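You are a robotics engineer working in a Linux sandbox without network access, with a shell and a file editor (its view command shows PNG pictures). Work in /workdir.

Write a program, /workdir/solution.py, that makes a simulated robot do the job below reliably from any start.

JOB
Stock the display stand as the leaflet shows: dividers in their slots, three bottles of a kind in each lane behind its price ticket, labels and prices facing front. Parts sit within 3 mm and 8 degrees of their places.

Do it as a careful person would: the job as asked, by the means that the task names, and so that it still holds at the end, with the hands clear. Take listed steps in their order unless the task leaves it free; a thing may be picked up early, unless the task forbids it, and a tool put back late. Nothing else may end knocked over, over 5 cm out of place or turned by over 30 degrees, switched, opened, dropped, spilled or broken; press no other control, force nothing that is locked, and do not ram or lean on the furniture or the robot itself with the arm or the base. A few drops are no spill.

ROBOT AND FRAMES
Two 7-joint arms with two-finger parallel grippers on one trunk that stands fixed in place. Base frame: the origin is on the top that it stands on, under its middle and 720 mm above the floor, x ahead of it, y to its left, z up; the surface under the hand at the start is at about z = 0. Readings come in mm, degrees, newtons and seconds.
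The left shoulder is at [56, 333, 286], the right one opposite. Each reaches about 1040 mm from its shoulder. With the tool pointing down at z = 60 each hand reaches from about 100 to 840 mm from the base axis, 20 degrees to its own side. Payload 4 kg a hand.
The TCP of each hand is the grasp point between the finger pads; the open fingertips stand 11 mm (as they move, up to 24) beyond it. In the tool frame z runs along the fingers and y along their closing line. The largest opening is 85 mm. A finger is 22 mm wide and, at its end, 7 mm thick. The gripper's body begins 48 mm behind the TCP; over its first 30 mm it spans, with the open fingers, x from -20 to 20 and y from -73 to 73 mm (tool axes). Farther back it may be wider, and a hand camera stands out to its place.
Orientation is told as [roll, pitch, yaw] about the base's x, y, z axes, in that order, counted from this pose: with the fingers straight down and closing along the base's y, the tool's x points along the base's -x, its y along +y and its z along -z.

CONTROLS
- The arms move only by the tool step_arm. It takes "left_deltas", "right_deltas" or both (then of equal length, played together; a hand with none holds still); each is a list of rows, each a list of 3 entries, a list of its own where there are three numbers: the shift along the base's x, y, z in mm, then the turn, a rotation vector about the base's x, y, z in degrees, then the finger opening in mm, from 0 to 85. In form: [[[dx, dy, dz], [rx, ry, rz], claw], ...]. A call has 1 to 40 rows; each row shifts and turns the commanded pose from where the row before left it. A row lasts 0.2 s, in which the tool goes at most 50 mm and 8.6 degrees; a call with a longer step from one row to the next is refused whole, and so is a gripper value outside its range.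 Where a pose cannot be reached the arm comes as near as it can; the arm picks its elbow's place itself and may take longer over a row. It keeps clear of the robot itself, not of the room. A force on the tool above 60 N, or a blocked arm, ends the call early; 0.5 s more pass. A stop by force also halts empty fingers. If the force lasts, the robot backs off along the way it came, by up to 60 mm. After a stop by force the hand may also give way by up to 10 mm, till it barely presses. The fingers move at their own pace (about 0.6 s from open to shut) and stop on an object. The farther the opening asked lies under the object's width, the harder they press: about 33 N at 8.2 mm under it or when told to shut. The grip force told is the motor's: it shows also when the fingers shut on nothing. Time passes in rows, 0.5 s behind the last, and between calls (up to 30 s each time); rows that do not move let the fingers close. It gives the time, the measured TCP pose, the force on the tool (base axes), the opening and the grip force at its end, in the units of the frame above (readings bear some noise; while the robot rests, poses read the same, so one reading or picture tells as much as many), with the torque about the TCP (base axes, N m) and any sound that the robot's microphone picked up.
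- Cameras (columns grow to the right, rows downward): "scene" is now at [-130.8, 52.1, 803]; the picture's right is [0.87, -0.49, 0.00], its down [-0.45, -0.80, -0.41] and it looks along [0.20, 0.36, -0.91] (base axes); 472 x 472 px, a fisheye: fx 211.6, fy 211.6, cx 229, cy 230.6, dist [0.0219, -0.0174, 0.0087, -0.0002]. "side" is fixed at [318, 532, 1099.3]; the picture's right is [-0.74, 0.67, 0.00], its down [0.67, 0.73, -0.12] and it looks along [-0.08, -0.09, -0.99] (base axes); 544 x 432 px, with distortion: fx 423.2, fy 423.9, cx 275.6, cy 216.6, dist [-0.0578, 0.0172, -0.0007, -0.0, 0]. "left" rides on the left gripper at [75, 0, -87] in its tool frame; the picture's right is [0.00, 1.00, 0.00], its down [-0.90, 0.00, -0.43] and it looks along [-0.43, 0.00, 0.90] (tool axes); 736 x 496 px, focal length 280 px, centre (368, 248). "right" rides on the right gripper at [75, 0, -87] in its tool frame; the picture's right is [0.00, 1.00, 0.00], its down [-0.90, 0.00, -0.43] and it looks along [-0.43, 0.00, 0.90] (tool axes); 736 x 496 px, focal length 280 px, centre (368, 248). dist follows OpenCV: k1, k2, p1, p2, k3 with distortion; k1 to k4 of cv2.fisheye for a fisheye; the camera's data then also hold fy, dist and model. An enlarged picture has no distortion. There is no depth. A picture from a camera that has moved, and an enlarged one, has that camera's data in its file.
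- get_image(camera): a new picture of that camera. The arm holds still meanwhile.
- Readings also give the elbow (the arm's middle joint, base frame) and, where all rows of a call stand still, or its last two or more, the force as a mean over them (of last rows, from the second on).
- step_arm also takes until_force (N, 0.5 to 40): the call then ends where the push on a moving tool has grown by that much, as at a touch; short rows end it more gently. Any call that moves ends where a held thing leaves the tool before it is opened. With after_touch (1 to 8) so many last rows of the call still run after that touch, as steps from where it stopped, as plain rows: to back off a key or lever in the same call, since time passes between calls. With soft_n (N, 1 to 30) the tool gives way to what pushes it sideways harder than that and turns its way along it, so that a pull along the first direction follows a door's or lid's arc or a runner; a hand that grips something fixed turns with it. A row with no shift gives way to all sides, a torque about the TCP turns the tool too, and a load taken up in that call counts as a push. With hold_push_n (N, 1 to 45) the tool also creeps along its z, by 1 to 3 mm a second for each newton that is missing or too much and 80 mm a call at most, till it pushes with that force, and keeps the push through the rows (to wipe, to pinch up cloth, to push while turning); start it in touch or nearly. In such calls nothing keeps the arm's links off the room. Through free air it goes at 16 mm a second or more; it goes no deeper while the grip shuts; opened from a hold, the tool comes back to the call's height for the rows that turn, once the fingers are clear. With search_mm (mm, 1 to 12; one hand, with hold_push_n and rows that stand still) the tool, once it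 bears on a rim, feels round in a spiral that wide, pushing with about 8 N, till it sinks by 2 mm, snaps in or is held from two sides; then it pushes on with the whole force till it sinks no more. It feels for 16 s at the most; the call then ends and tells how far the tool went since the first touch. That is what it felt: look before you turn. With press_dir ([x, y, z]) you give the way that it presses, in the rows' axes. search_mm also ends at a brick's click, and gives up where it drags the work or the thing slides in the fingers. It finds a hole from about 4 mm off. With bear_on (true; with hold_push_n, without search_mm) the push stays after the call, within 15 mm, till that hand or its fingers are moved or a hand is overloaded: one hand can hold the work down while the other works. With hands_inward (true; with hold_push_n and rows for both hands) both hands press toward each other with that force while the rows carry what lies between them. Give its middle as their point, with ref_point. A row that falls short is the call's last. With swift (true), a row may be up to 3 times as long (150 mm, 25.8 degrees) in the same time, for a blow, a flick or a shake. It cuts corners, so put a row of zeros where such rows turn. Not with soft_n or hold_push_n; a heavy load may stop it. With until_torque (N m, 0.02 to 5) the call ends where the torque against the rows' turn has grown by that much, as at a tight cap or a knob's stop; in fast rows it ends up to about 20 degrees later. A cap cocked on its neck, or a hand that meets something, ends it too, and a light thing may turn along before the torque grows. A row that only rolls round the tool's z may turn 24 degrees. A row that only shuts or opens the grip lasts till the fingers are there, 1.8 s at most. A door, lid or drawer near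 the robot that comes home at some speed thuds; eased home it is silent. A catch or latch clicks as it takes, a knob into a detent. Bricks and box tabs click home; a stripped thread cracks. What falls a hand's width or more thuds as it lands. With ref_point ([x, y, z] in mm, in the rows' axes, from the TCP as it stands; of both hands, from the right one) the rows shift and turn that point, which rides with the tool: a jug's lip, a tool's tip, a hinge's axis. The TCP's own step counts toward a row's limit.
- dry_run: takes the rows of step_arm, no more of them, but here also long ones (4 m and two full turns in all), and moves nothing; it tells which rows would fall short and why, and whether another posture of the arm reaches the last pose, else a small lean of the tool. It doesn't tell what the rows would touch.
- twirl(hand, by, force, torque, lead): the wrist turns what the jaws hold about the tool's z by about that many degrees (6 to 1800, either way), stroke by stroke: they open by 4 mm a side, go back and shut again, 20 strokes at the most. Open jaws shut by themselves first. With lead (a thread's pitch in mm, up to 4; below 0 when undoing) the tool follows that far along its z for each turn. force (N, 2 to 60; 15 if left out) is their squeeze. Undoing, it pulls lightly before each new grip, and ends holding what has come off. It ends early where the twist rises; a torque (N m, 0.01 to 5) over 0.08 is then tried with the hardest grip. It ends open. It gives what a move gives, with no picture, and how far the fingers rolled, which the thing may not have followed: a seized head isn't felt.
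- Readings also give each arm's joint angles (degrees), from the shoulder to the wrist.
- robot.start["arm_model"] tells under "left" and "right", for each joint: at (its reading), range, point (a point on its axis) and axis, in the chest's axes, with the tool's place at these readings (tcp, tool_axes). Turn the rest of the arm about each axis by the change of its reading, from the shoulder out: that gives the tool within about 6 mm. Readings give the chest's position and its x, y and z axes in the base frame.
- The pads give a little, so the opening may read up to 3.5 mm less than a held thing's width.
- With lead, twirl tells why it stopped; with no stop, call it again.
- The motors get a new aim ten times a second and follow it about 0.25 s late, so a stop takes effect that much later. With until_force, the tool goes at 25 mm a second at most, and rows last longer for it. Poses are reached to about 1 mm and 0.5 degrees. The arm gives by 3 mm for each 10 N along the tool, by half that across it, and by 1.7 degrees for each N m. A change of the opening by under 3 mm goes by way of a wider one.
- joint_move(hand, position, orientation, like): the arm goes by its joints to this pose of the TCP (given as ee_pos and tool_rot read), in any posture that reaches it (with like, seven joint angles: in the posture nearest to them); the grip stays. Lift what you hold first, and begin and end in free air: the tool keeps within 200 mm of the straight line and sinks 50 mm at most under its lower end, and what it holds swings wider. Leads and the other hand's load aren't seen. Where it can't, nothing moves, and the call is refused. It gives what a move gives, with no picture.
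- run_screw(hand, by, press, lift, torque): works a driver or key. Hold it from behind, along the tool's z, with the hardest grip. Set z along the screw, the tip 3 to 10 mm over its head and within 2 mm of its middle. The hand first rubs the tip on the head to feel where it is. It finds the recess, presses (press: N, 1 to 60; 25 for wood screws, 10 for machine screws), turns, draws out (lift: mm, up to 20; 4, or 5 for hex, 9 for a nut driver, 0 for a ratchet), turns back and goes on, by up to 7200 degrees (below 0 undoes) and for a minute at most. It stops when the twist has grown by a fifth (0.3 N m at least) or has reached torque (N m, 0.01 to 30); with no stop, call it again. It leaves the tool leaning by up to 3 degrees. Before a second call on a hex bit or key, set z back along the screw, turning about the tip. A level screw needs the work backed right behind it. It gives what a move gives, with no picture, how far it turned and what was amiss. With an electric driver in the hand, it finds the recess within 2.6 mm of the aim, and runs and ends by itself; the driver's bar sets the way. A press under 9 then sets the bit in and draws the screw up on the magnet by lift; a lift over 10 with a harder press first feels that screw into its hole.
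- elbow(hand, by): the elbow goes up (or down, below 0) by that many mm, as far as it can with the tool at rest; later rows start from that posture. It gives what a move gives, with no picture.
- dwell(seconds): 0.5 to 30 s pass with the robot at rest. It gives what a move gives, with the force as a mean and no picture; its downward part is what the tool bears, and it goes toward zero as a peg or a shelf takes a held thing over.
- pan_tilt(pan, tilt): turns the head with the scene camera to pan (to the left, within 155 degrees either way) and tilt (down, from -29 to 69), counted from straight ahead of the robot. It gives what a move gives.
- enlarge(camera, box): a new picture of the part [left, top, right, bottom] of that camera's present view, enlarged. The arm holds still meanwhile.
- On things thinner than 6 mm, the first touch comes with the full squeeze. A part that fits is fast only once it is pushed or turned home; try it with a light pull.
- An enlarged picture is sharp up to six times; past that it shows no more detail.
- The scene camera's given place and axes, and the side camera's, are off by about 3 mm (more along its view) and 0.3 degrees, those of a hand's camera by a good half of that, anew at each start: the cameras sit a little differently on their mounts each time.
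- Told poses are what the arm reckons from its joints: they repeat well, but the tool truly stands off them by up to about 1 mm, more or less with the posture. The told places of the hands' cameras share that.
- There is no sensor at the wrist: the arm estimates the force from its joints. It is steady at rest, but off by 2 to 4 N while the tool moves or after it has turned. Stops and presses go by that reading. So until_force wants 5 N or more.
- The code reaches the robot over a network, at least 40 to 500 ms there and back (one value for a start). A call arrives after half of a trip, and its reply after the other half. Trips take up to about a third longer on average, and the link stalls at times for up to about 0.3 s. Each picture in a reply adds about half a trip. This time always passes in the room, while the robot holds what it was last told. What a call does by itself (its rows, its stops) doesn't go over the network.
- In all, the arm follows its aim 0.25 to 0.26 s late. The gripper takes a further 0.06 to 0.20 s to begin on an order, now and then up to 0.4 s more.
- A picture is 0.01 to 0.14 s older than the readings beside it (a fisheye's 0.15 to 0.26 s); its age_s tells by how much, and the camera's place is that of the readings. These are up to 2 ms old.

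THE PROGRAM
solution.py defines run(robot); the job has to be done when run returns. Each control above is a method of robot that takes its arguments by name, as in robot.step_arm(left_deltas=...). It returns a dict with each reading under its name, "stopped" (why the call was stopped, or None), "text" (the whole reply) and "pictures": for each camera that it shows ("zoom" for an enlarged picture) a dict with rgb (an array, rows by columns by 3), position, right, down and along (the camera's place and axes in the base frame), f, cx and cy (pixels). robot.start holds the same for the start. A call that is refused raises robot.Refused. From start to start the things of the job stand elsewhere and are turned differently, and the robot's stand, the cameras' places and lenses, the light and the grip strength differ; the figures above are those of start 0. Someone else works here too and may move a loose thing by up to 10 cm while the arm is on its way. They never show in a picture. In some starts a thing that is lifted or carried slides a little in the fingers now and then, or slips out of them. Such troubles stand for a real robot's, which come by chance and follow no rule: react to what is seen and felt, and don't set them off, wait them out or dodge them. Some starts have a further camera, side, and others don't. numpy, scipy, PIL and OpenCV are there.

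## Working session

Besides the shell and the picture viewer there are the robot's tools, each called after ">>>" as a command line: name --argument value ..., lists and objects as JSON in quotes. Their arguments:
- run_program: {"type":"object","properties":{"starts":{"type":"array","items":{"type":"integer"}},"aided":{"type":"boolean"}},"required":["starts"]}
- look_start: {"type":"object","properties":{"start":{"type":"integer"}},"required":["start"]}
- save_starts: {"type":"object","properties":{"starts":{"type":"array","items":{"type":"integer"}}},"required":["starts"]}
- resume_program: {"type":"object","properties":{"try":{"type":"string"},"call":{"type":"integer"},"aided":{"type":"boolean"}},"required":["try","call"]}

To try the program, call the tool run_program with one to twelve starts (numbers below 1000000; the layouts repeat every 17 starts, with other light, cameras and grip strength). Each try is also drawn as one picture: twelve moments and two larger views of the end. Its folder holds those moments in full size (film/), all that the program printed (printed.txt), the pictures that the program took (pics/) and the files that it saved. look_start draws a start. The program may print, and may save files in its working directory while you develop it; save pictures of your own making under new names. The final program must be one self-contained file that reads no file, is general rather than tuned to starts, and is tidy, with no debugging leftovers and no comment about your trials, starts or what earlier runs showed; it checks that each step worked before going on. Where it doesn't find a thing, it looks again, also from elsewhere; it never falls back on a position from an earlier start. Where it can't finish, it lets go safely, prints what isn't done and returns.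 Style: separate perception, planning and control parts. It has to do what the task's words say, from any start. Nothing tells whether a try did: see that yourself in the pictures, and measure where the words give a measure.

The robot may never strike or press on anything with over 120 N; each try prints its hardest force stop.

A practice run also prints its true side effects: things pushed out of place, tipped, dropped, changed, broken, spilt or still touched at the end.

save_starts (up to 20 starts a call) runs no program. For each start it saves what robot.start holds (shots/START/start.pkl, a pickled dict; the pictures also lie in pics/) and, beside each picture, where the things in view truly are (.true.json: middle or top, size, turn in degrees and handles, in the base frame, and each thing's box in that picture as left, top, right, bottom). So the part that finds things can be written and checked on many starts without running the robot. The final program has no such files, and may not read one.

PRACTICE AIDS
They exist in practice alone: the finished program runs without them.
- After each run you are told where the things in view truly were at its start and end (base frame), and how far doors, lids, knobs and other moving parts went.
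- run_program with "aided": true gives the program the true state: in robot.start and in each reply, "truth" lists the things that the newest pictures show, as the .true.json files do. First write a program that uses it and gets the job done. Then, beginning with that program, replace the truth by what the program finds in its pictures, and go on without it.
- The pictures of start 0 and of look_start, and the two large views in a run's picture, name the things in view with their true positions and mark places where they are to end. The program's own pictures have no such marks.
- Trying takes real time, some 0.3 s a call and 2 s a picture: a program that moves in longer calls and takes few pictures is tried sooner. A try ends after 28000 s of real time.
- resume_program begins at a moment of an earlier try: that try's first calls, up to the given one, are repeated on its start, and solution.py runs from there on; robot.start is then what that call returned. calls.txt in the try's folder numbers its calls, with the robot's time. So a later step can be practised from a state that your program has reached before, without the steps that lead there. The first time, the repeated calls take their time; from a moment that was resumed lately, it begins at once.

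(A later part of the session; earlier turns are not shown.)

```bash
cd /workdir && cat src/32_grasps.py src/34_planner.py
```

```text
CAMERA_AND_WRIST = [block((55, 100), (-22, 22), (-125, -75)), block((0, 85), (-50, 50), (-230, -150)),
                    block((-38, 38), (-38, 38), (-350, -92))]


def hand_solids(opening):
    return gripper_solids(opening) + CAMERA_AND_WRIST


@functools.lru_cache(None)
def hand_points(opening):
    """Points all over the gripper, its camera and the wrist, in the tool frame."""
    return np.vstack([solid.edge_points(10)[0] for solid in gripper_solids(opening)]
                     + [solid.edge_points(25)[0] for solid in CAMERA_AND_WRIST]
                     + [solid.corners for solid in hand_solids(opening)])


def clearance(poses, points, solids, enough=20.0):
    """For each pose of the tool, the room that its points keep from the solids."""
    points = moved_by_each(np.asarray(poses), points)
    room, low, high = np.full(points.shape[:2], enough), points.min((0, 1)) - enough, points.max((0, 1)) + enough
    for solid in solids:
        first, last = solid.corners.min(0), solid.corners.max(0)
        if (first < high).all() and (last > low).all():
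            near = ((points > first - enough) & (points < last + enough)).all(-1)
            room[near] = np.minimum(room[near], solid.distance(points[near]))
    return room.min(1)


@dataclass(eq=False)
class Grasp:
    """The tool's pose in a part's frame, the part's width there, and the opening to come and go with.

    With a final grasp the part can be set into the stand.
    """
    pose: np.ndarray
    width: float
    opening: float
    cost: float
    final: bool

    @property
    def points(self):
        return closing_points(self.width, self.opening)


@functools.lru_cache(None)
def closing_points(width, opening):
    """The open hand and the shut fingers, whose very tips may touch what a part lies on."""
    shut = hand_points(width)
    return np.vstack([hand_points(opening), shut[shut[:, 2] > -20] - 3 * Z])


def pinch(point, yaw, lean, depth, width):
    """The tool leaning about its closing line, its pads on a point and reaching depth below it."""
    beyond = (depth - 11 * abs(np.sin(np.radians(lean)))) / np.cos(np.radians(lean))
    return upright(*point, yaw) @ turn(Y * lean) @ TOOL_DOWN @ shift(z=beyond - fingertip(width))


def cap_grasps(bottle):
    width = round(2 * bottle.cap_radius)
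    return [Grasp(pinch(Z * (bottle.height - 9), yaw, lean, 10 + abs(lean) / 15, width), width, width + 8, abs(lean), True)
            for yaw in range(0, 360, 15) for lean in range(-60, 61, 15)]


def face_grasps(plate):
    """A plate pinched between its faces: over its top edge, or else over one of the others."""
    offsets, depth, most = ((0, -12, 12, -30, 30, -55, 55), 13, 40) if plate is DIVIDER else ((0,), 9, 60)
    grasps = []
    for x, yaw, lean in itertools.product(offsets, (0, 180), range(-most, most + 1, 10)):
        pose = pinch((x, 0, plate.height - depth), yaw, lean, depth + abs(lean) / 15, plate.thickness)
        corner = moved(inverse(pose), (np.sign(pose[0, 0]) * plate.length / 2, 0, plate.height)) - CAMERA
        end_in_sight = -0.55 < corner[0] / corner[2] < 0.2
        grasps.append(Grasp(pose, plate.thickness, 14, abs(lean) + abs(x) / 2 + 30 * (not end_in_sight), True))
    for roll, yaw, lean in itertools.product((-90, 90, 180), (0, 180), (-30, 0, 30)):
        edge = (plate.height if roll == 180 else plate.length) / 2
        pose = shift(z=plate.height / 2) @ turn(Y * roll) @ pinch(Z * (edge - 8), yaw, lean, 8, plate.thickness)
        grasps.append(Grasp(pose, plate.thickness, 14, 20 + abs(lean) / 2 + edge / 3, False))
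    return grasps


def edge_grasps(plate):
    """A plate held between two opposite edges: as it lies flat, or a ticket as it stands."""
    ways = ([(x, 0, plate.height) for x in (0, -25, 25, -60, 60)] if plate is DIVIDER
            else [(0, 0, plate.height), (0, 90, plate.length)])
    grasps = [Grasp(shift(z=plate.height / 2) @ turn(X * side) @ pinch(X * x, yaw + half, lean, plate.thickness / 2 + 0.8, width),
                    width, width + 18, 30 + 2 * abs(lean) + abs(x) / 2, False)
              for x, yaw, width in ways for side in (-90, 90) for half in (0, 180) for lean in (-20, 0, 20)]
    if plate is TICKET:
        grasps += [Grasp(pinch(Z * (plate.height - 12), yaw, lean, 12, plate.length), plate.length, plate.length + 12,
                         10 + abs(lean) / 3, False) for yaw in (-90, 90) for lean in range(-60, 61, 15)]
    return grasps


@functools.lru_cache(None)
def grasps_of(shape):
    return cap_grasps(shape) if isinstance(shape, BottleShape) else face_grasps(shape) + edge_grasps(shape)


@functools.lru_cache(None)
def handover_costs(plate):
    """What it costs to pass a plate from each grasp (rows) to each grasp of the other hand (columns)."""
    grasps = grasps_of(plate)
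    takers = np.array([grasp.pose for grasp in grasps if grasp.width == plate.thickness])
    costs = np.full((len(grasps), len(grasps)), np.inf)
    for row, giver in zip(costs, grasps):
        angles = angle_between(giver.pose[:3, 2], takers[:, :3, 2])
        apart = np.flatnonzero((angles > 55) & (angles < 125))
        if len(apart):
            solids = hand_solids(giver.width) + gripper_solids(giver.opening)
            room = clearance(inverse(giver.pose) @ takers[apart], hand_points(24), solids)
            row[apart] = np.where(room > 3, 150 + 4 * (20 - room) + abs(angles[apart] - 95), np.inf)
    return costs + [grasp.cost for grasp in grasps]


class Load:
    """A part in a hand: its pose in the tool frame, as gripped and as last seen, and where it could be put back."""

    def __init__(self, part, grasp, pose, origin=None):
        self.part, self.grasp, self.origin = part, grasp, origin
        self.gripped = self.pose = pose

    @property
    def points(self):
        return np.vstack([hand_points(self.grasp.width), moved(self.pose, self.part.shape.skin)])


ABOVE_BOTTLES = 138.0
HOVER = 45.0


def towards(azimuth, tilt):
    """The direction that is tilted from straight up toward an azimuth."""
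    return (turn(Z * azimuth) @ turn(Y * tilt))[:3, 2]


class Planner:
    """Chooses arms, grasps, views and routes, and learns to shun poses that have failed."""

    def __init__(self, arms):
        self.arms, self.scene, self.failures = arms, None, []
        self.body = [MAST] + [cylinder(50, 0, 700).at(shift(*arm.reach.shoulder[:2])) for arm in arms]
        self.random = np.random.default_rng(0)

    def other(self, arm):
        return self.arms[arm is self.arms[0]]

    def things(self, arm, without=None):
        """What may be in an arm's way or sight: the known things, and the other hand if that offers a part."""
        other = self.other(arm)
        offering = [solid.at(other.pose) for solid in hand_solids(other.opening)] if other.load else []
        return offering + (self.scene.solids(without) if self.scene else [])

    def shun(self, arm, tool):
        self.failures.append((arm, tool))

    def _strain(self, arm, tools):
        """The cost of tool poses for joints near their ends and for earlier failures; endless out of reach."""
        margin = arm.reach.margin(tools)
        costs = np.where(margin > -4, np.maximum(20 - margin, 0) + 8 * np.maximum(3 - margin, 0), np.inf)
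        for failed in (tool for who, tool in self.failures if who is arm):
            costs += 100 * np.maximum(1 - np.linalg.norm((tools - failed)[:, :3] * [1.6, 1.6, 1.6, 0.02], axis=(1, 2)), 0)
        return costs

    def _crowding(self, tools, points, solids, wanted):
        """The cost of tool poses for having less room than wanted; endless where the hand would touch."""
        room = clearance(tools, points, solids + self.body + [TABLE], wanted)
        unknown = self.scene.clutter.room(moved_by_each(tools, points[::5])).min(1) if self.scene.clutter else 20
        return np.where(room > 1.2, 25 * (1 - room / wanted) + 2 * np.clip(20 - unknown, 0, 40), np.inf)

    def route(self, arm, goal, load, start=None):
        """Three legs, up, across and down: as low as clears everything, and round the robot's body."""
        start, last_joint = (arm.pose, arm.last_joint) if start is None else (start, None)
        points = load.points if load else hand_points(WIDE_OPEN)
        things = self.things(arm, load.part if load else None) + [TABLE]
        lowest = max(min(start[2, 3], goal[2, 3]), 0 if load else ABOVE_BOTTLES + fingertip(0))
        options = []
        for height in np.arange(lowest, max(lowest + 1, 340), 12):
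            path = arm.reach.swing(raised(start, height), raised(goal, height), last_joint)
            bow = np.sin(np.linspace(0, np.pi, len(path))) ** 0.7
            for _ in range(6):
                room = clearance(path, points[::3], self.body, 45.0)
                if room.min() > min(room[0], room[-1]) - 3:
                    break
                path[1:-1, 0, 3] += 25 * bow[1:-1]
            options.append((clearance(path, points, things, 14.0).min(), path))
            if options[-1][0] >= 14:
                break
        path = max(options, key=lambda option: option[0])[1]
        return list(path[:1]), list(path[1:]), [goal]

    def sight_lines(self, arm, part):
        """The slanting directions from which a part is seen best."""
        lines = np.array([towards(azimuth, 38) for azimuth in range(0, 360, 20)])
        points, things = moved(part.pose, part.shape.core), self.things(arm, part)
        worth = np.array([1 - hidden(things, part.middle + 270 * line, points).mean() for line in lines])
        if not part.is_bottle:
            worth *= np.minimum(abs(lines @ part.pose[:3, 1]), 0.45)
        return lines[worth >= 0.8 * worth.max()]

    def viewpoints(self, arm, points, lines, distance, near):
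        """Tool poses, best first, that show the points from one of some directions and are turned like a near one."""
        turns = [turn(tilt) @ turn(Z * yaw) for yaw in range(0, 360, 20) for tilt in grid(*2 * [range(-40, 41, 20)], [0])]
        sights = unit(np.array([(-0.15, 0, 1), (-0.45, 0, 1), (-0.8, 0, 1), (-0.2, -0.5, 1), (-0.2, 0.5, 1)]))
        tools, sights = np.repeat(turns @ near, len(sights), axis=0), np.tile(sights, (len(turns), 1))
        tools[:, :3, 3] = points.mean(0) - dot(tools[:, :3, :3], (CAMERA + distance * sights)[:, None])
        shown = arm.lens.shows(moved_by_each(inverse(tools), points).reshape(-1, 3)).reshape(len(tools), -1)
        costs = (self._strain(arm, tools) + 100 * (1 - shown.mean(1)) + 0.15 * angle_between(tools[:, :3, 2], -Z)
                 + 1.5 * angle_between(-dot(tools[:, :3, :3], sights[:, None])[:, None], lines).min(1)
                 + 0.06 * abs(arm.reach.spin(tools) - arm.reach.spin(near))
                 + np.maximum(ABOVE_BOTTLES + fingertip(0) - tools[:, 2, 3], 0))
        best = np.argsort(costs)[:200]
        costs = costs[best] + self._crowding(tools[best], hand_points(WIDE_OPEN), self.things(arm), 50.0)
        return tools[best[np.argsort(costs)][np.sort(costs) < np.inf]]

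    def _handling_costs(self, arm, part, pose):
        """The cost of holding a part at a pose with each grasp, and of lifting it clear from there."""
        grasps = grasps_of(part.shape)
        tools = pose @ np.array([grasp.pose for grasp in grasps])
        lifted = shift(z=ABOVE_BOTTLES if part.is_bottle else 100) @ tools
        costs = np.maximum(self._strain(arm, tools), self._strain(arm, lifted))
        for fingers in {(grasp.width, grasp.opening) for grasp in grasps}:
            chosen = (costs < np.inf) & [(grasp.width, grasp.opening) == fingers for grasp in grasps]
            if chosen.any():
                costs[chosen] += self._crowding(tools[chosen], closing_points(*fingers), self.scene.solids(part), 8.0)
        return costs

    def placings(self, arm, part, place):
        """For each grasp, the cost of setting a part into a place, and the part's pose there in the stand's frame."""
        grasps = grasps_of(part.shape)
        if not part.is_like(place) or (part.is_bottle and part.tilt > 20) or self.scene.is_blocked(place, part):
            return np.full(len(grasps), np.inf), None
        costs = np.array([self._handling_costs(arm, part, self.scene.stand @ pose) for pose in place.twins])
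        return np.where([grasp.final for grasp in grasps], costs.min(0), np.inf), np.array(place.twins)[costs.argmin(0)]

    def _onward_costs(self, part, direct):
        """For each arm and grasp, the cost of bringing a part to its place when it may be regrasped:
        a bottle is stood on the table for that, and a plate goes from hand to hand."""
        if part.is_bottle:
            return {arm: np.minimum(direct[arm], 200) for arm in self.arms}
        costs = direct
        for _ in range(3):
            costs = {arm: np.minimum(direct[arm], (handover_costs(part.shape) + costs[self.other(arm)]).min(1))
                     for arm in self.arms}
        return costs

    def choose(self, parts, place, active):
        """The best (arm, part, grasp, pose in the stand) for filling a place with one of some parts, or None.

        The pose is None if the part has to be regrasped on its way.
        """
        options = []
        for part in parts:
            grasps = grasps_of(part.shape)
            taking = {arm: self._handling_costs(arm, part, part.pose) + [grasp.cost + 15 * (arm is not active) for grasp in grasps]
                      for arm in self.arms}
            placing = {arm: self.placings(arm, part, place) for arm in self.arms}
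            onward = direct = {arm: placing[arm][0] for arm in self.arms}
            if min((taking[arm] + direct[arm]).min() for arm in self.arms) > 180:
                onward = self._onward_costs(part, direct)
            for arm in self.arms:
                best = np.argmin(taking[arm] + onward[arm])
                pose = placing[arm][1][best] if onward[arm][best] == direct[arm][best] < np.inf else None
                options.append((taking[arm][best] + onward[arm][best], (arm, part, grasps[best], pose)))
        cost, choice = min(options, key=lambda option: option[0], default=(np.inf, None))
        return choice if cost < np.inf else None

    def handover(self, giver, place):
        """The grasp with which the other hand should take a held plate, and the plate's pose for that, or None."""
        taker, part, grasps = self.other(giver), giver.load.part, grasps_of(giver.load.part.shape)
        onward = self._onward_costs(part, {arm: self.placings(arm, part, place)[0] for arm in self.arms})
        costs = handover_costs(part.shape)[grasps.index(giver.load.grasp)] + onward[taker]
        poses = np.tile(np.eye(4), (30000, 1, 1))
        poses[:, :3, :3] = Rotation.from_quat(self.random.normal(size=(len(poses), 4))).as_matrix()
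        poses[:, :3, 3] = self.random.uniform((280, -100, 240), (440, 100, 330), (len(poses), 3))
        for grasp in (grasps[index] for index in np.argsort(costs)[:8] if costs[index] < np.inf):
            strain = 0
            for arm, tools in ((giver, poses @ inverse(giver.load.pose)), (taker, poses @ grasp.pose)):
                strain += self._strain(arm, tools) + self._strain(arm, tools @ shift(z=-2 * HOVER))
                strain += angle_between(tools[:, :3, 2], np.array([0.2, -arm.outward, -1]))
            if strain.min() < 160:
                return grasp, poses[strain.argmin()]
        return None

    def resting_pose(self, arm):
        """An upright pose for a held part on a bare spot of the table, near the stand, or None."""
        spots = self.scene.clutter.bare_spots(50)
        room = np.min([solid.distance(spots + 10 * Z) for solid in self.scene.solids()], axis=0)
        spots = spots[room > np.ptp(arm.load.part.shape.corners[:, 0]) / 2 + 35]
        spots = spots[np.argsort(np.linalg.norm(spots - self.scene.stand[:3, 3], axis=1))[:900:3]]
        if not len(spots):
            return None
        poses = np.array([upright(*spot, yaw) for spot in spots for yaw in range(0, 360, 30)])
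        tools = poses @ inverse(arm.load.pose)
        costs = (self._strain(arm, tools) + self._strain(arm, shift(z=ABOVE_BOTTLES) @ tools)
                 + 0.1 * np.linalg.norm((poses - self.scene.stand)[:, :3, 3], axis=1)
                 + sum(np.maximum(270 - np.linalg.norm(poses[:, :2, 3] - each.reach.shoulder[:2], axis=1), 0) for each in self.arms))
        best = np.argsort(costs)[:200]
        costs = costs[best] + self._crowding(tools[best], arm.load.grasp.points, self.scene.solids(), 15.0)
        return poses[best[costs.argmin()]] if costs.min() < np.inf else None
```

```bash
cd /workdir && cat src/40_control.py src/42_hands.py
```

```text
# ======================================================================================
# Control: moving the arms, and the steps of handling a part
# ======================================================================================

class Setback(Exception):
    """A step did not work out; the job looks again and plans anew."""


class Arm:
    """One arm with its gripper and camera. All moves start from the measured pose."""

    def __init__(self, robot, side):
        self.robot, self.side = robot, side
        model = robot.start["arm_model"][side]
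        self.reach = Reach(np.add(robot.start["chest position"], [*model["point"][0][:2], model["point"][1][2]]))
        self.outward = np.sign(self.reach.shoulder[1])
        self._bearing_sign = np.sign(model["axis"][0][2])
        self._spin_sign = np.sign(np.dot(model["axis"][6], model["tool_axes"][2]))
        self._read(robot.start)
        self.claw, self.load = WIDE_OPEN, None
        self.calibration = Calibration(np.eye(4), np.full(3, 200.0))
        self.lens = Lens(self.look())

    def _read(self, reply):
        self.pose = shift(*reply[f"{self.side}_ee_pos"])
        self.pose[:3, :3] = Rotation.from_euler("xyz", reply[f"{self.side}_tool_rot"], degrees=True).as_matrix()
        self.pose = self.pose @ TOOL_DOWN
        joints = reply[f"{self.side}_joint angles"]
        self.twist, self.last_joint = abs(joints[2]), self._spin_sign * joints[6]
        self.opening = float(np.clip(reply[f"{self.side}_width"], 0, WIDE_OPEN))
        return reply

    def look(self, points=None):
        """A new picture, enlarged on some points if they are given."""
        if points is None:
            picture = self.robot.get_image(camera=self.side)["pictures"][self.side]
        else:
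            box = self.lens.box(moved(inverse(self.pose), points))
            picture = self.robot.enlarge(camera=self.side, box=box)["pictures"]["zoom"]
        return View(picture, self.pose, self.opening, self.calibration)

    def _rows(self, legs, stride, twist=8.0):
        """Rows along legs, each a list of poses, with even steps inside each leg."""
        rows, here = [], self.pose
        for leg in legs:
            poses = [here, *leg]
            efforts = [max(gap(a, b) / stride, np.linalg.norm(turn_between(a, b)) / twist, 1e-6)
                       for a, b in zip(poses, poses[1:])]
            progress = np.r_[0, np.cumsum(efforts)]
            for mark in np.linspace(0, progress[-1], int(np.ceil(progress[-1])) + 1)[1:]:
                i = min(np.searchsorted(progress, mark), len(efforts)) - 1
                share, (a, b) = (mark - progress[i]) / efforts[i], poses[i:i + 2]
                there = turn(share * turn_between(a, b)) @ a
                there[:3, 3] = a[:3, 3] + share * (b - a)[:3, 3]
                rows.append([(there - here)[:3, 3].round(3).tolist(), turn_between(here, there).round(3).tolist(), self.claw])
                here = there
        return rows

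    def _step(self, rows, **limits):
        reply = self._read(self.robot.step_arm(**{f"{self.side}_deltas": rows}, **limits))
        if self.load and ("left the tool" in (reply["stopped"] or "") or not self.holds(self.load.grasp.width)):
            name, self.load = self.load.part.name, None
            raise Setback(f"the {name} slipped out of the {self.side} hand")
        return reply

    def holds(self, width):
        return max(width - 5, width / 2) < self.opening < width + 3

    def follow(self, *legs, stride=40.0, **limits):
        """Moves along the legs; returns why it ended early, or None."""
        rows = self._rows(legs, stride)
        for first in range(0, len(rows), 40):
            reply = self._step(rows[first:first + 40], **limits)
            if reply["stopped"]:
                return reply["stopped"]
        goal = legs[-1][-1]
        return "out of reach" if gap(self.pose, goal) > 6 or np.linalg.norm(turn_between(self.pose, goal)) > 4 else None

    def move(self, *legs, **settings):
        trouble = self.follow(*legs, **settings)
        if trouble:
            raise Setback(f"the {self.side} arm stopped: {trouble}")

    def creep(self, goal, stride=5.0):
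        """Goes slowly toward a goal till it is there or touches something; returns the mm that are left."""
        for _ in range(6):
            before = self.pose
            if not self.follow([goal], stride=stride, until_force=7) or min(gap(self.pose, before), gap(self.pose, goal)) < 1.5:
                break
        return gap(self.pose, goal)

    def can_follow(self, *legs):
        """Asks the robot, without moving, whether it could go along the legs."""
        rows = next(rows for rows in (self._rows(legs, 40.0 * k, 10.0 * k) for k in itertools.count(1)) if len(rows) <= 40)
        try:
            return "every row is in reach" in self.robot.dry_run(**{f"{self.side}_deltas": rows})["text"]
        except self.robot.Refused:
            return False

    def grip(self, claw):
        self.claw = float(claw)
        self.follow([self.pose])

    def reposture(self, station):
        """Goes by its joints to a station, with the elbow straight above the arm."""
        like = [self._bearing_sign * self.reach.bearing(station), 15, 0, 80, 0, 85, self._spin_sign * self.reach.spin(station)]
        orientation = Rotation.from_matrix((station @ TOOL_DOWN)[:3, :3]).as_euler("xyz", degrees=True)
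        try:
            self._read(self.robot.joint_move(hand=self.side, position=station[:3, 3].tolist(),
                                             orientation=orientation.tolist(), like=[float(angle) for angle in like]))
        except self.robot.Refused:
            self.move(self.reach.swing(self.pose, station, self.last_joint))
        if gap(self.pose, station) > 10:
            raise Setback(f"the {self.side} arm did not get to its station")


class Hands:
    """The steps that the two arms can take. One arm works while the other waits at its side."""

    RING_RADIUS, RING_HEIGHT = 420.0, 380.0
    # The height at which a part enters its place, and for each try: how far to the right and to the
    # back it is aimed, and how far above the floor it may stop and still be let go.
    INSERTIONS = {DIVIDER: (22, [(0, 0.8, 2.5), (0, 1.8, 2.5), (0, 2.8, 6.5), (0, 0, 11)]),
                  TICKET: (13, [(0, 0, 3.5), (0, 0, 6.5), (2, 0, 6.5), (-2, 0, 6.5)]),
                  BottleShape: (22, [(0, 0, 4), (0, 0, 4), (0, 1.5, 6), (0, -1.5, 8)])}

    def __init__(self, planner):
        self.planner, self.active = planner, None

    @property
    def scene(self):
        return self.planner.scene

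    def travel(self, arm, goal, down=True):
        """Goes to a goal or to a pose straight above it; it feels its way wherever it sinks among things."""
        up, across, _ = self.planner.route(arm, goal, arm.load)
        trouble = arm.follow(up, across)
        if not trouble and down and gap(across[-1], goal) > 1 and arm.creep(goal) > 4:
            trouble = "something is in the way"
        if trouble:
            self.planner.shun(arm, goal)
            raise Setback(f"the {arm.side} arm stopped: {trouble}")

    def _swing_round(self, arm, bearing, spin):
        arm.claw = WIDE_OPEN if arm.pose[2, 3] > ABOVE_BOTTLES else arm.claw
        if arm.pose[2, 3] < self.RING_HEIGHT - 70:
            above = arm.reach.station(arm.reach.bearing(arm.pose), self.RING_RADIUS, self.RING_HEIGHT, np.clip(arm.last_joint, -150, 150))
            trouble = arm.follow(*self.planner.route(arm, above, None)[:2])
            if arm.pose[2, 3] < 250:
                raise Setback(f"the {arm.side} arm cannot rise: {trouble}")
        arm.reposture(arm.reach.station(bearing, self.RING_RADIUS, self.RING_HEIGHT, spin))

    def park(self, arm):
        if abs(arm.reach.bearing(arm.pose) - 90 * arm.outward) > 5 or arm.pose[2, 3] < self.RING_HEIGHT - 10:
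            self._swing_round(arm, 90 * arm.outward, np.clip(arm.last_joint, -90, 90))

    def face(self, arm, tool):
        """Brings an arm into a fresh posture near a pose, if it is far from it or has wound itself up."""
        bearing = arm.outward * np.clip(arm.outward * arm.reach.bearing(tool), -50, 90)
        if abs(bearing - arm.reach.bearing(arm.pose)) > 80 or arm.twist > 55:
            self._swing_round(arm, bearing, np.clip(arm.reach.spin(tool), -150, 150))

    def call(self, arm, tool):
        """Makes an arm the working one, about to go to a pose."""
        self.park(self.planner.other(arm))
        self.face(arm, tool)
        self.active = arm

    def look_from(self, arm, station):
        self.call(arm, station)
        arm.claw = WIDE_OPEN
        self.travel(arm, station)
        return arm.look()

    def look_at(self, arm, shape, pose, lines, distance, near):
        """An enlarged view of a thing from one of some directions."""
        arm.claw = WIDE_OPEN
        for _ in range(8):
            for tool in self.planner.viewpoints(arm, moved(pose, shape.extent), lines, distance, near)[:1]:
                if arm.can_follow(*self.planner.route(arm, tool, None)):
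                    self.travel(arm, tool)
                    return arm.look(moved(pose, shape.corners))
                self.planner.shun(arm, tool)
        raise Setback(f"the {arm.side} arm finds no place to look from")

    def look_at_stand(self, arm, directions):
        """Views of the stand from (azimuth, tilt) directions, where azimuth 0 is its front."""
        stand = self.scene.stand
        over = arm.reach.station(heading(stand[:3, 3] - arm.reach.shoulder), self.RING_RADIUS, self.RING_HEIGHT, 0)
        self.call(arm, over)
        return [self.look_at(arm, STAND, stand, [towards(heading(-stand[:3, 1]) + azimuth, tilt)], 310,
                             over @ turn(Z * arm.last_joint)) for azimuth, tilt in directions]

    def examine(self, arm, part, near):
        """Measures a part and reads its label, from as many sides as that takes; returns the views."""
        views, lines, others = [], self.planner.sight_lines(arm, part), self.planner.things(arm, part)
        placed = part.clarity > CLEAR and part not in self.scene.loose()
        while len(lines) and len(views) < 3:
            views.append(self.look_at(arm, part.shape, part.pose, lines, 270, near))
            if not measure(part, views, others, 10):
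                raise Setback(f"the {part.name} is not where it was")
            labelled = part.is_bottle and part.tilt < 20
            if labelled and not placed:
                find_front(part, views, others)
            if (part.clarity > CLEAR or not labelled) and (part.stands or len(views) > 1):
                break
            lines = lines[angle_between(lines, views[-1].eye - part.middle) > 35]
        return views

    def can_take(self, arm, part, grasp, goal):
        """Whether the robot confirms the way to a grasp and, if a goal is given, on to there."""
        tool = part.pose @ grasp.pose
        legs = [*self.planner.route(arm, tool @ shift(z=-HOVER), None), [tool]]
        arm.claw = grasp.opening + 6.0
        possible = arm.can_follow(*legs)
        if possible and goal is not None:
            start, tool = tool, goal @ grasp.pose
            possible = arm.can_follow(*legs, *self.planner.route(arm, tool, Load(part, grasp, inverse(grasp.pose)), start))
        if not possible:
            self.planner.shun(arm, tool)
        return possible

    def take(self, arm, part, grasp, views):
        """Measures a part once more from right above it, and grips it."""
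        others = self.planner.things(arm, part)
        room = clearance([part.pose @ grasp.pose], grasp.points, others + self.planner.body + [TABLE])[0]
        arm.claw = float(min(grasp.opening + 2 * np.clip(room - 4, 0, 7), WIDE_OPEN))
        self.travel(arm, part.pose @ grasp.pose @ shift(z=-HOVER))
        if not measure(part, [arm.look()] + ([] if part.is_bottle and part.stands else views), others, 6):
            raise Setback(f"the {part.name} is not where it was")
        tool = part.pose @ grasp.pose
        arm.move([tool @ shift(z=-30)])
        short = arm.creep(tool)
        if short < 3.5:
            arm.grip(0)
        if short >= 3.5 or not arm.holds(grasp.width):
            self.planner.shun(arm, tool)
            self.let_go(arm, max(arm.opening + 6, grasp.opening))
            raise Setback(f"the {arm.side} hand did not get hold of the {part.name}")
        self.scene.parts.remove(part)
        origin = part.pose if part.stands and not self.scene.over_stand(part.middle) else None
        arm.load = Load(part, grasp, between_pads(inverse(arm.pose) @ tool) @ inverse(grasp.pose), origin)

    def lift(self, arm):
        arm.move([shift(z=25) @ arm.pose], stride=8)

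    def _check_load(self, arm):
        """Brings the held part's pose in the hand up to date; returns a whole view."""
        load, view = arm.load, arm.look()
        if load.part.is_bottle:
            load.pose = inverse(arm.pose) @ see_held_bottle(load.part.at(arm.pose @ load.pose), view, self.scene.solids())
        elif load.grasp.final:
            plate, corners = load.part.at(arm.pose @ load.gripped), load.part.shape.corners
            near_end = moved(plate.pose, corners[corners[:, 0] * load.gripped[0, 0] > 0])
            load.pose = inverse(arm.pose) @ see_held_plate(plate, arm.look(near_end))
        return view

    def let_go(self, arm, opening):
        """Opens the hand and backs off. The squeeze is eased first, so that no pad drags the part along."""
        load, arm.load = arm.load, None
        if load:
            arm.grip(load.grasp.width + 1)
        arm.grip(min(opening, WIDE_OPEN))
        arm.follow([arm.pose @ shift(z=-HOVER)], stride=12)

    def _release(self, arm, pose):
        self.scene.parts.append(arm.load.part.at(pose))
        self.let_go(arm, arm.load.grasp.opening)

    def insert(self, arm, pose):
        """Sets the held part into the stand, at a pose in the stand's frame."""
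        load = arm.load
        entry, tries = self.INSERTIONS.get(load.part.shape, self.INSERTIONS[BottleShape])

        def aim(height, right=0.0, back=0.0):
            return self.scene.stand @ shift(right, back, height) @ pose @ inverse(load.pose)

        def roomiest(height, backs, enough):
            room = clearance([aim(height, back=back) for back in backs], load.points, self.scene.solids(), enough)
            return backs[room.argmax()]

        def check():
            view = self._check_load(arm)
            if not self.scene.measure_stand(view, load.part.at(arm.pose @ load.pose).solids):
                raise Setback("the stand is not where it was")

        self.travel(arm, aim(entry + 32), down=False)
        check()
        above = aim(entry + 12, back=roomiest(entry + 12, (0, -2, 2, -4, 4), 4.5))
        arm.move([raised(above, arm.pose[2, 3])])
        arm.creep(above)
        yielding = roomiest(8, (0, -0.5, 0.5, -1, 1), 1.2) if load.part.is_bottle else 0
        for right, back, allowance in tries:
            check()
            arm.creep(aim(entry + 3, right, back + yielding))
            arm.creep(aim(-0.7, right, back + yielding), stride=2)
            if arm.pose[2, 3] - aim(0)[2, 3] < allowance:
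                return self._release(arm, self.scene.stand @ pose)
            arm.move([shift(z=12) @ arm.pose], stride=8)
        self.planner.shun(arm, aim(0))
        raise Setback(f"the {load.part.name} does not go into its place")

    def set_down(self, arm, pose=None):
        """Stands the held part at a pose, or else on a bare spot of the table."""
        self._check_load(arm)
        pose = self.planner.resting_pose(arm) if pose is None else pose
        if pose is None:
            raise Setback(f"there is no spot for the {arm.load.part.name}")
        tool = pose @ inverse(arm.load.pose)
        self.travel(arm, shift(z=25) @ tool)
        arm.creep(shift(z=-2) @ tool, stride=2)
        self._release(arm, pose)

    def hand_over(self, giver, place):
        """Passes the held plate to the other hand, and returns that one's arm."""
        taker, part, meeting = self.planner.other(giver), giver.load.part, self.planner.handover(giver, place)
        if meeting is None:
            raise Setback(f"there is no way to pass the {part.name} on")
        grasp, pose = meeting
        self.travel(giver, pose @ inverse(giver.load.pose))
        part.pose = giver.pose @ giver.load.pose
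        self.scene.parts.append(part)
        self._swing_round(taker, 20 * taker.outward, np.clip(taker.reach.spin(pose @ grasp.pose), -150, 150))
        views = self.examine(taker, part, pose @ grasp.pose)
        giver.load.gripped = giver.load.pose = inverse(giver.pose) @ part.pose
        if not self.can_take(taker, part, grasp, None):
            self.scene.parts.remove(part)
            self.park(taker)
            return giver
        self.take(taker, part, grasp, views)
        self.let_go(giver, giver.load.grasp.opening)
        giver.follow([giver.pose @ shift(z=-HOVER)])
        self.travel(giver, giver.reach.station(20 * giver.outward, self.RING_RADIUS, self.RING_HEIGHT, np.clip(giver.last_joint, -150, 150)))
        self.park(giver)
        self.active = taker
        return taker


def between_pads(offset):
    """What is left of a part's offset from its grasp once the pads have centred it."""
    return shift(offset[0, 3], 0, offset[2, 3]) @ turn(Y * turn_between(np.eye(4), offset)[1])
```

```bash
cd /workdir && cat src/50_job.py dev_spy.py; cat devlib.py ed.py
```

```text
# ======================================================================================
# The job
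# ======================================================================================

class Job:
    """Works through the leaflet. After a setback it puts down what it holds, looks at everything again and goes on."""

    # (bearing toward the arm's own side, distance from its base, spin of the tool)
    STATIONS = ((40, 300, -120), (35, 480, 0), (40, 300, 0), (40, 300, 120),
                (-40, 300, 120), (-40, 300, 0), (-35, 480, 0), (-40, 300, -120))
    FURTHER_STATIONS = ((-45, 520, -70), (-10, 560, -140), (0, 400, 60), (20, 560, 140), (70, 520, 70), (85, 350, -60))
    ALL_ROUND = ((-120, 16), (0, 16), (120, 16))
    SIDES_AND_FRONT = ((-115, 28), (115, 28), (0, 42))
    STAGE_ENDS = (4, 7, 10, 13, 16)
    MOST_SETBACKS = 14

    def __init__(self, robot):
        self.robot = robot
        self.arms = [Arm(robot, "left"), Arm(robot, "right")]
        self.planner = Planner(self.arms)
        self.hands = Hands(self.planner)
        self.calibrated = set()

    @property
    def scene(self):
        return self.planner.scene

    def run(self):
        for _ in range(self.MOST_SETBACKS):
            if self._try(self.free_hands, self.survey, self.stock):
                break
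        self._try(self.free_hands)
        for arm in self.arms:
            self._try(functools.partial(self.hands.park, arm))
        self.report()

    def _try(self, *steps):
        try:
            for step in steps:
                step()
        except (Setback, self.robot.Refused) as trouble:
            print(f"Setback: {trouble}")
            return False
        return True

    def free_hands(self):
        """Puts a held part back, or on the table; at worst it is lowered till it touches, and let go."""
        for arm in self.arms:
            if arm.load:
                self._try(functools.partial(self.hands.park, self.planner.other(arm)))
                self._try(functools.partial(self.hands.set_down, arm, arm.load.origin))
            if arm.load:
                arm.creep(shift(z=-arm.pose[2, 3]) @ arm.pose)
            if arm.claw == 0:
                self.hands.let_go(arm, arm.opening + 12)

    def survey(self):
        """Finds the stand and all the parts, from further stations too if something is missing."""
        views = {arm: [] for arm in self.arms}
        for stations in (self.STATIONS, self.FURTHER_STATIONS):
            for arm in sorted(self.arms, key=lambda arm: arm is not self.hands.active):
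                views[arm] += [self.hands.look_from(arm, arm.reach.station(bearing * arm.outward, radius, Hands.RING_HEIGHT, spin))
                               for bearing, radius, spin in stations]
            lacking = self._read_survey(views)
            if not lacking:
                return
        raise Setback(f"not found: {', '.join(lacking)}")

    def _read_survey(self, views):
        """Brings the scene up to date from each arm's views; returns the names of what isn't found."""
        for arm in self.arms:
            if arm not in self.calibrated:
                arm.calibration.white = find_white(views[arm])
            for view in views[arm]:
                view.calibrate(arm.calibration)
        every_view = sum(views.values(), [])
        stocked = [place for place in self.scene.places if self.scene.occupant(place)] if self.scene else []
        stand = find_stand(every_view, self.scene and self.scene.stand, stocked)
        if stand is None:
            return ["the stand"]
        if self.scene is None:
            products = read_lanes(every_view, stand)
            if products is None:
                return ["the lanes' headers"]
            self.planner.scene = Scene(stand, products)
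        self.scene.move_stand(stand)
        for arm in sorted(set(self.arms) - self.calibrated, key=lambda arm: arm is not self.hands.active):
            self._calibrate(arm, views[arm])
        if stocked:
            self.inspect()
        self.scene.survey(every_view)
        return sorted({place.name for place in self.scene.places if self.scene.missing(place)})

    def _calibrate(self, arm, views):
        mount, disagreement = find_mount(self.hands.look_at_stand(arm, self.ALL_ROUND), self.scene.stand)
        if disagreement > 2.5:
            raise Setback(f"the {arm.side} camera's views of the stand disagree")
        arm.calibration.mount = mount
        self.calibrated.add(arm)
        for view in views:
            view.calibrate(arm.calibration)

    def inspect(self):
        """Measures what is in the stand and reads the foremost labels; False if something isn't there."""
        arm = self.hands.active
        complete = self.scene.inspect(self.hands.look_at_stand(arm, self.SIDES_AND_FRONT))
        for bottle in self.scene.foremost_bottles():
            self.scene.inspect_label(bottle, arm.look(moved(bottle.pose, bottle.shape.core)))
        return complete

    def stock(self):
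        """Takes the leaflet's steps in order; each is inspected, and put right, before the next."""
        places = self.scene.places
        for first, end in zip((0, *self.STAGE_ENDS), self.STAGE_ENDS):
            for slack in (2.0, 2.3, 2.6, 2.9):
                begun = any(self.scene.occupant(place) for place in places[end:])
                wrong = [place for index, place in enumerate(places[:end])
                         if not self.scene.is_filled(place, slack if index >= first and not begun else 2.9)]
                if not wrong:
                    break
                for place in wrong:
                    self.fill(place)
                if not self.inspect():
                    raise Setback("the stand does not look as it should")

    def fill(self, place):
        for _ in range(4):
            if self.deliver(self.fetch(place), place):
                return
        raise Setback(f"no {place.name} could be brought to its place")

    def _choose(self, parts, place):
        """The best (arm, part, grasp) that the robot confirms to be in reach."""
        for _ in range(30):
            choice = self.planner.choose(parts, place, self.hands.active)
            if choice is None:
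                break
            arm, part, grasp, pose = choice
            self.hands.call(arm, part.pose @ grasp.pose)
            if self.hands.can_take(arm, part, grasp, None if pose is None else self.scene.stand @ pose):
                return arm, part, grasp
        raise Setback(f"no {place.name} is in reach")

    def fetch(self, place):
        """Picks up a part that belongs in a place, or is in its way; returns the arm that holds it."""
        arm, part, grasp = self._choose(self.scene.candidates(place), place)
        for _ in range(3):
            expected = part.at(part.pose)
            views = self.hands.examine(arm, part, part.pose @ grasp.pose)
            if np.linalg.norm(turn_between(part.pose, expected.pose)) < 12:
                break
            arm, part, grasp = self._choose([part], place)
        self.hands.take(arm, part, grasp, views)
        self.hands.lift(arm)
        return arm

    def deliver(self, arm, place):
        """Sets the held part into its place, and tells whether it did; a bottle may have to be regrasped first."""
        for _ in range(6):
            load = arm.load
            costs, poses = self.planner.placings(arm, load.part, place)
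            index = grasps_of(load.part.shape).index(load.grasp)
            if costs[index] < np.inf:
                tool = self.scene.stand @ poses[index] @ inverse(load.pose)
                if arm.can_follow(*self.planner.route(arm, tool, load)):
                    self.hands.insert(arm, poses[index])
                    return True
                self.planner.shun(arm, tool)
            if load.part.is_bottle:
                self.hands.set_down(arm)
                return False
            arm = self.hands.hand_over(arm, place)
        raise Setback(f"the {place.name} cannot be brought to its place")

    def report(self):
        if self.scene is None:
            print("Not done: the stand was not found.")
            return
        left = [place.name for place in self.scene.places if not self.scene.is_filled(place, 3.0)]
        print(f"Not done: {', '.join(left)}." if left else "The stand is stocked.")


def run(robot):
    Job(robot).run()


import pickle,builtins,time,sys,traceback
_LF=open('log.txt','w')
def print(*a): builtins.print(*a,file=_LF,flush=True)
CALLS=[]; SPY=[]
class Spy:
    def __init__(s,robot): s.r=robot; s.start=robot.start; s.Refused=robot.Refused; s.truth=robot.start.get('truth'); s.n=0; s.t=0; SPY.append(s)
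    def __getattr__(s,k):
        def f(**kw):
            try: r=getattr(s.r,k)(**kw)
            except s.Refused as e: print('   ! refused',k,str(e)[:200]); raise
            if s.t>2300: raise SystemError('too long')
            s.n+=1; s.t=r.get('time_s',s.t)
            if r.get('truth') is not None: s.truth=r['truth']
            CALLS.append((k,kw,{a:b for a,b in r.items() if a!='pictures'}))
            if k in('step_arm','joint_move'):
                ex=[l for l in r['text'].split('\n') if l.split(':')[0] not in s.start and 'allow a turn' not in l and 'mean force' not in l]
                if ex or r['stopped']: print('   !',s.n,[e[:130] for e in ex])
            if k=='joint_move': print('   jm',s.n,kw['hand'],r[kw['hand']+'_joint angles'])
            if k=='dry_run' and 'every row is in reach' not in r['text']: print('   dry',s.n,r['text'][:230].replace('\n',' '))
            return r
        return f
def true_parts(truth):
    out=[];stand=None
    for t in truth:
        pr=next((p for p in PRODUCTS if p.name in t['name']),None)
        T=upright(*t['centre'][:2],t['foot_top_z'][0],t['yaw'])
        if 'stand' in t['name']: stand=T
        elif 'divider' in t['name']: out.append(Part(DIVIDER,None,T@turn(Z*90)))
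        elif 'ticket' in t['name']: out.append(Part(TICKET,None,T))
        elif pr: out.append(Part(pr.bottle,pr,T))
    return stand,out
LOG=[]
_look=Arm.look
def look(self,points=None):
    tag='/'.join(f.name for f in traceback.extract_stack()[:-1] if f.name in('survey','_calibrate','inspect','examine','take','insert','_check_load','set_down','hand_over'))
    sc=JOB[0].scene if JOB else None
    P=lambda p:(p.name,p.pose.copy())
    v=_look(self,points); LOG.append(dict(tag=tag,n=self.robot.n,side=self.side,tool=v.tool,opening=v.opening,mount=self.calibration.mount,white=self.calibration.white,truth=self.robot.truth,
        stand=sc and sc.stand,parts=sc and [P(p) for p in sc.parts],load=self.load and (self.load.part.name,self.load.pose))); return v
Arm.look=look
JOB=[]; FITS=[]
def wrap(owner,name,before=None,after=None):
    g=globals(); f=g[name] if owner is None else getattr(owner,name)
    def w(*a,**k):
        b=before(*a,**k) if before else None
        r=f(*a,**k)
        if after: after(r,b,*a,**k)
        return r
    if owner is None: g[name]=w
    else: setattr(owner,name,w)
def terr(part):
    T=[t for t in SPY[0].truth or [] if part.name.split()[-1] in t['name']]
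    if not T: return ''
    t=min(T,key=lambda t:np.linalg.norm(t['centre']-part.middle))
    return 'terr %s yaw %.0f tilt %.0f/%.0f'%((part.middle-t['centre']).round(1),wrapped(heading(part.pose[:3,0])-t['yaw'],90 if part.shape is DIVIDER else 360),part.tilt,t['tilt'])
def stamp(): return '[%d %.0fs cpu%.0f]'%(SPY[0].n,SPY[0].t,time.process_time())
def gname(g,shape): return 'g%d w%.0f lean%.0f'%(grasps_of(shape).index(g),g.width,angle_between(g.pose[:3,2],-Z))
def sc_state(sc): return ' '.join('%.1f/%.0f'%sc.occupant(p).miss(sc.on_stand(p)) if sc.occupant(p) else '-' for p in sc.places)
def true_state(sc):
    if not SPY[0].truth: return ''
    S,P=true_parts(SPY[0].truth)
    if S is None: return ''
    return ' '.join('%.1f/%.0f'%m if m[0]<20 else '-' for m in (min([q.miss(p.at(S@p.pose)) for q in P if q.shape is p.shape]+[(99,0)]) for p in sc.places))
wrap(EdgeFit,'refine',None,lambda r,b,*a,**k:FITS.append((r.support,r.count,r.numbers)))
wrap(Job,'run',lambda s:JOB.append(s))
wrap(Job,'fill',lambda s,p:print('==',stamp(),p.name,s.scene.places.index(p)))
wrap(Job,'_read_survey',lambda *a:print('survey',stamp()),lambda r,b,s,v:print('surveyed',stamp(),r,*([] if not s.scene else ['\n      %s %s %s'%(p.name,p.middle.round(),terr(p)) for p in s.scene.parts if p.tilt>3])))
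wrap(None,'find_mount',None,lambda r,b,*a:print('mount',moved(r[0],CAMERA)-CAMERA,turn_between(np.eye(4),r[0]),round(r[1],2)))
wrap(Hands,'can_take',None,lambda r,b,s,arm,part,g,goal:print('   can_take',r,arm.side,part.name,part.middle.round(),gname(g,part.shape),'direct' if goal is not None else 'regrasp','twist',arm.twist))
wrap(None,'find_slide',None,lambda r,b,p,v:print('   slide',r[::2],FITS[-1][2][1::2].round(1),'sup %.2f'%FITS[-1][0],terr(p.at(p.pose@shift(*r)))))
wrap(None,'measure',lambda p,*a:p.middle,lambda r,b,p,v,*a:any(f.name in('examine','take') or f.name=='inspect' and not r for f in traceback.extract_stack()) and print('   measure',r,p.name,len(v),(p.middle-b).round(1),'sup %.2f'%FITS[-1][0],terr(p)))
wrap(None,'read_label',None,lambda r,b,*a:any(f.name in('examine','insert','inspect_label') for f in traceback.extract_stack()) and print('   label %.1f %.0f'%r))
wrap(None,'see_held_bottle',None,lambda r,b,p,v,o:print('   in hand',FITS[-1][2][:3].round(1),'sup %.2f'%FITS[-1][0],'w',v.opening,terr(p.at(r))))
wrap(Scene,'measure_stand',None,lambda r,b,*a:print('   stand',FITS[-1][2].round(1),'sup %.2f n%.0f'%FITS[-1][:2]))
wrap(Scene,'inspect',None,lambda r,b,s,v:print('INSPECT',stamp(),r,sc_state(s),'\n   true',true_state(s)))
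wrap(Hands,'_release',lambda s,arm,pose:print('   release',stamp(),moved(inverse(pose),(arm.pose@arm.load.pose)[:3,3]),CALLS[-1][2].get(arm.side+'_contact_force')))
wrap(Planner,'handover',None,lambda r,b,s,g,p:print('   handover',stamp(),g.side,r and (gname(r[0],g.load.part.shape),r[1][:3,3].round())))
Job.MOST_SETBACKS=5
def run(robot):
    np.set_printoptions(suppress=True,precision=2,linewidth=200)
    try: Job(Spy(robot)).run(); print('END',stamp())
    except Exception: print(traceback.format_exc()); raise
    finally: pickle.dump(LOG,open('log.pkl','wb')); pickle.dump(CALLS,open('calls.pkl','wb'))
import glob,pickle,json,sys,os,time
for _f in sorted(glob.glob('/workdir/src/*.py')): exec(compile(open(_f).read(),_f,'exec'))
def draw(view,items,sc=1,gain=1.0,col=(0,0,255),hand=False):
    im=np.clip(view.rgb[...,::-1]*gain,0,255).astype(np.uint8)
    im=cv2.resize(im,None,fx=sc,fy=sc,interpolation=cv2.INTER_CUBIC)
    pts=[]
    for shape,pose in items:
        e=shape.edges(moved(inverse(pose),view.eye)); p=moved(pose,e[:,:3]); pts.append(p[view.shows(p)])
    if hand: pts+=[s.edge_points(1)[0] for s in view.hand]
    for p in pts:
        for u in (view.project(p)+.5)*sc-.5:
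            if abs(u).max()<5000: cv2.circle(im,tuple(np.round(u*16).astype(int).tolist()),10,col,-1,cv2.LINE_AA,4)
    return im
def sheet(ims,cols,name='v/a.png',sc=1):
    h=max(i.shape[0] for i in ims);w=max(i.shape[1] for i in ims)
    W=np.zeros((h*((len(ims)+cols-1)//cols),w*cols,3),np.uint8)
    for j,i in enumerate(ims): W[(j//cols)*h:(j//cols)*h+i.shape[0],(j%cols)*w:(j%cols)*w+i.shape[1]]=i
    if sc!=1: W=cv2.resize(W,None,fx=sc,fy=sc,interpolation=cv2.INTER_AREA)
    cv2.imwrite('/workdir/'+name,W)
np.set_printoptions(suppress=True,linewidth=200,precision=2)
exec(open('/workdir/dev_spy.py').read().split('def true_parts')[1].split('LOG=[]')[0].join(['def true_parts','']))
def load(d,tags=None):
    L=pickle.load(open(d+'/log.pkl','rb')); F=sorted((f for f in glob.glob(d+'/pics/*.png') if '/000_' not in f),key=lambda f:int(os.path.basename(f).split('_')[0])); out=[]
    assert len(L)==len(F),(len(L),len(F))
    for l,f in zip(L,F):
        if tags and l['tag'] not in tags: continue
        p=json.load(open(f[:-4]+'.json')); p['rgb']=cv2.imread(f)[...,::-1]
        v=View(p,l['tool'],l['opening'],Calibration(l['mount'],l.get('white',np.full(3,200.)))); v.l=l; v.f=f; out.append(v)
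    return out
def all_truth(V):
    P=[];S=None
    for v in V:
        s,ps=true_parts(v.l['truth']); S=s if s is not None else S
        P+=[p for p in ps if not any(gap(p.pose,q.pose)<10 for q in P)]
    for p,pr in zip(sorted([p for p in P if p.shape is TICKET],key=lambda p:p.pose[1,3]),(IRON,FISH_OIL,LUTEIN)): p.product=pr
    return S,P

def survey_views(d):
    V=load(d,['survey']); L=pickle.load(open(d+'/log.pkl','rb'))
    for side in('left','right'):
        vs=[v for v in V if v.l['side']==side]; w=find_white(vs)
        ms=[l['mount'] for l in L if l['side']==side]
        for v in vs: v.calibrate(Calibration(ms[-1],w))
    return V
KINDS={p.name:p for p in leaflet_places(PRODUCTS)}
def scene_of(v):
    sc=Scene(v.l['stand'],PRODUCTS); sc.parts=[KINDS[n].at(p) for n,p in v.l['parts']]; return sc
def lazy(d):
    L=pickle.load(open(d+'/log.pkl','rb')); F=sorted((f for f in glob.glob(d+'/pics/*.png') if '/000_' not in f),key=lambda f:int(os.path.basename(f).split('_')[0]))
    for l,f in zip(L,F): l['f']=f
    return L[:len(F)]
def view_of(l):
    f=l['f']; p=json.load(open(f[:-4]+'.json')); p['rgb']=cv2.imread(f)[...,::-1]
    v=View(p,l['tool'],l['opening'],Calibration(l['mount'],l.get('white',np.full(3,200.)))); v.l=l; v.f=f; return v

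def surveys(d):
    """(views, scene before) for each survey of a run, calibrated"""
    L=lazy(d); out=[]
    for k,g in itertools.groupby(L,key=lambda l:l['tag']):
        if k!='survey': continue
        g=list(g); V=[view_of(l) for l in g[:16]]
        for s in('left','right'):
            vs=[v for v in V if v.l['side']==s]; ms=[l['mount'] for l in L if l['side']==s]
            if vs:
                w=find_white(vs)
                for v in vs: v.calibrate(Calibration(ms[-1],w if g[0].get('stand') is None else v.l['white']))
        yield V
def sub(f,a,b):
    f=glob.glob('/workdir/src/'+f+'*')[0] if f[0].isdigit() else f
    s=open(f).read(); assert a in s,(f,a); open(f,'w').write(s.replace(a,b))
def between(f,a,b,new):
    f=glob.glob('/workdir/src/'+f+'*')[0] if f[0].isdigit() else f
    s=open(f).read(); i=s.index(a); j=s.index(b,i); open(f,'w').write(s[:i]+new+s[j:])
import glob
```

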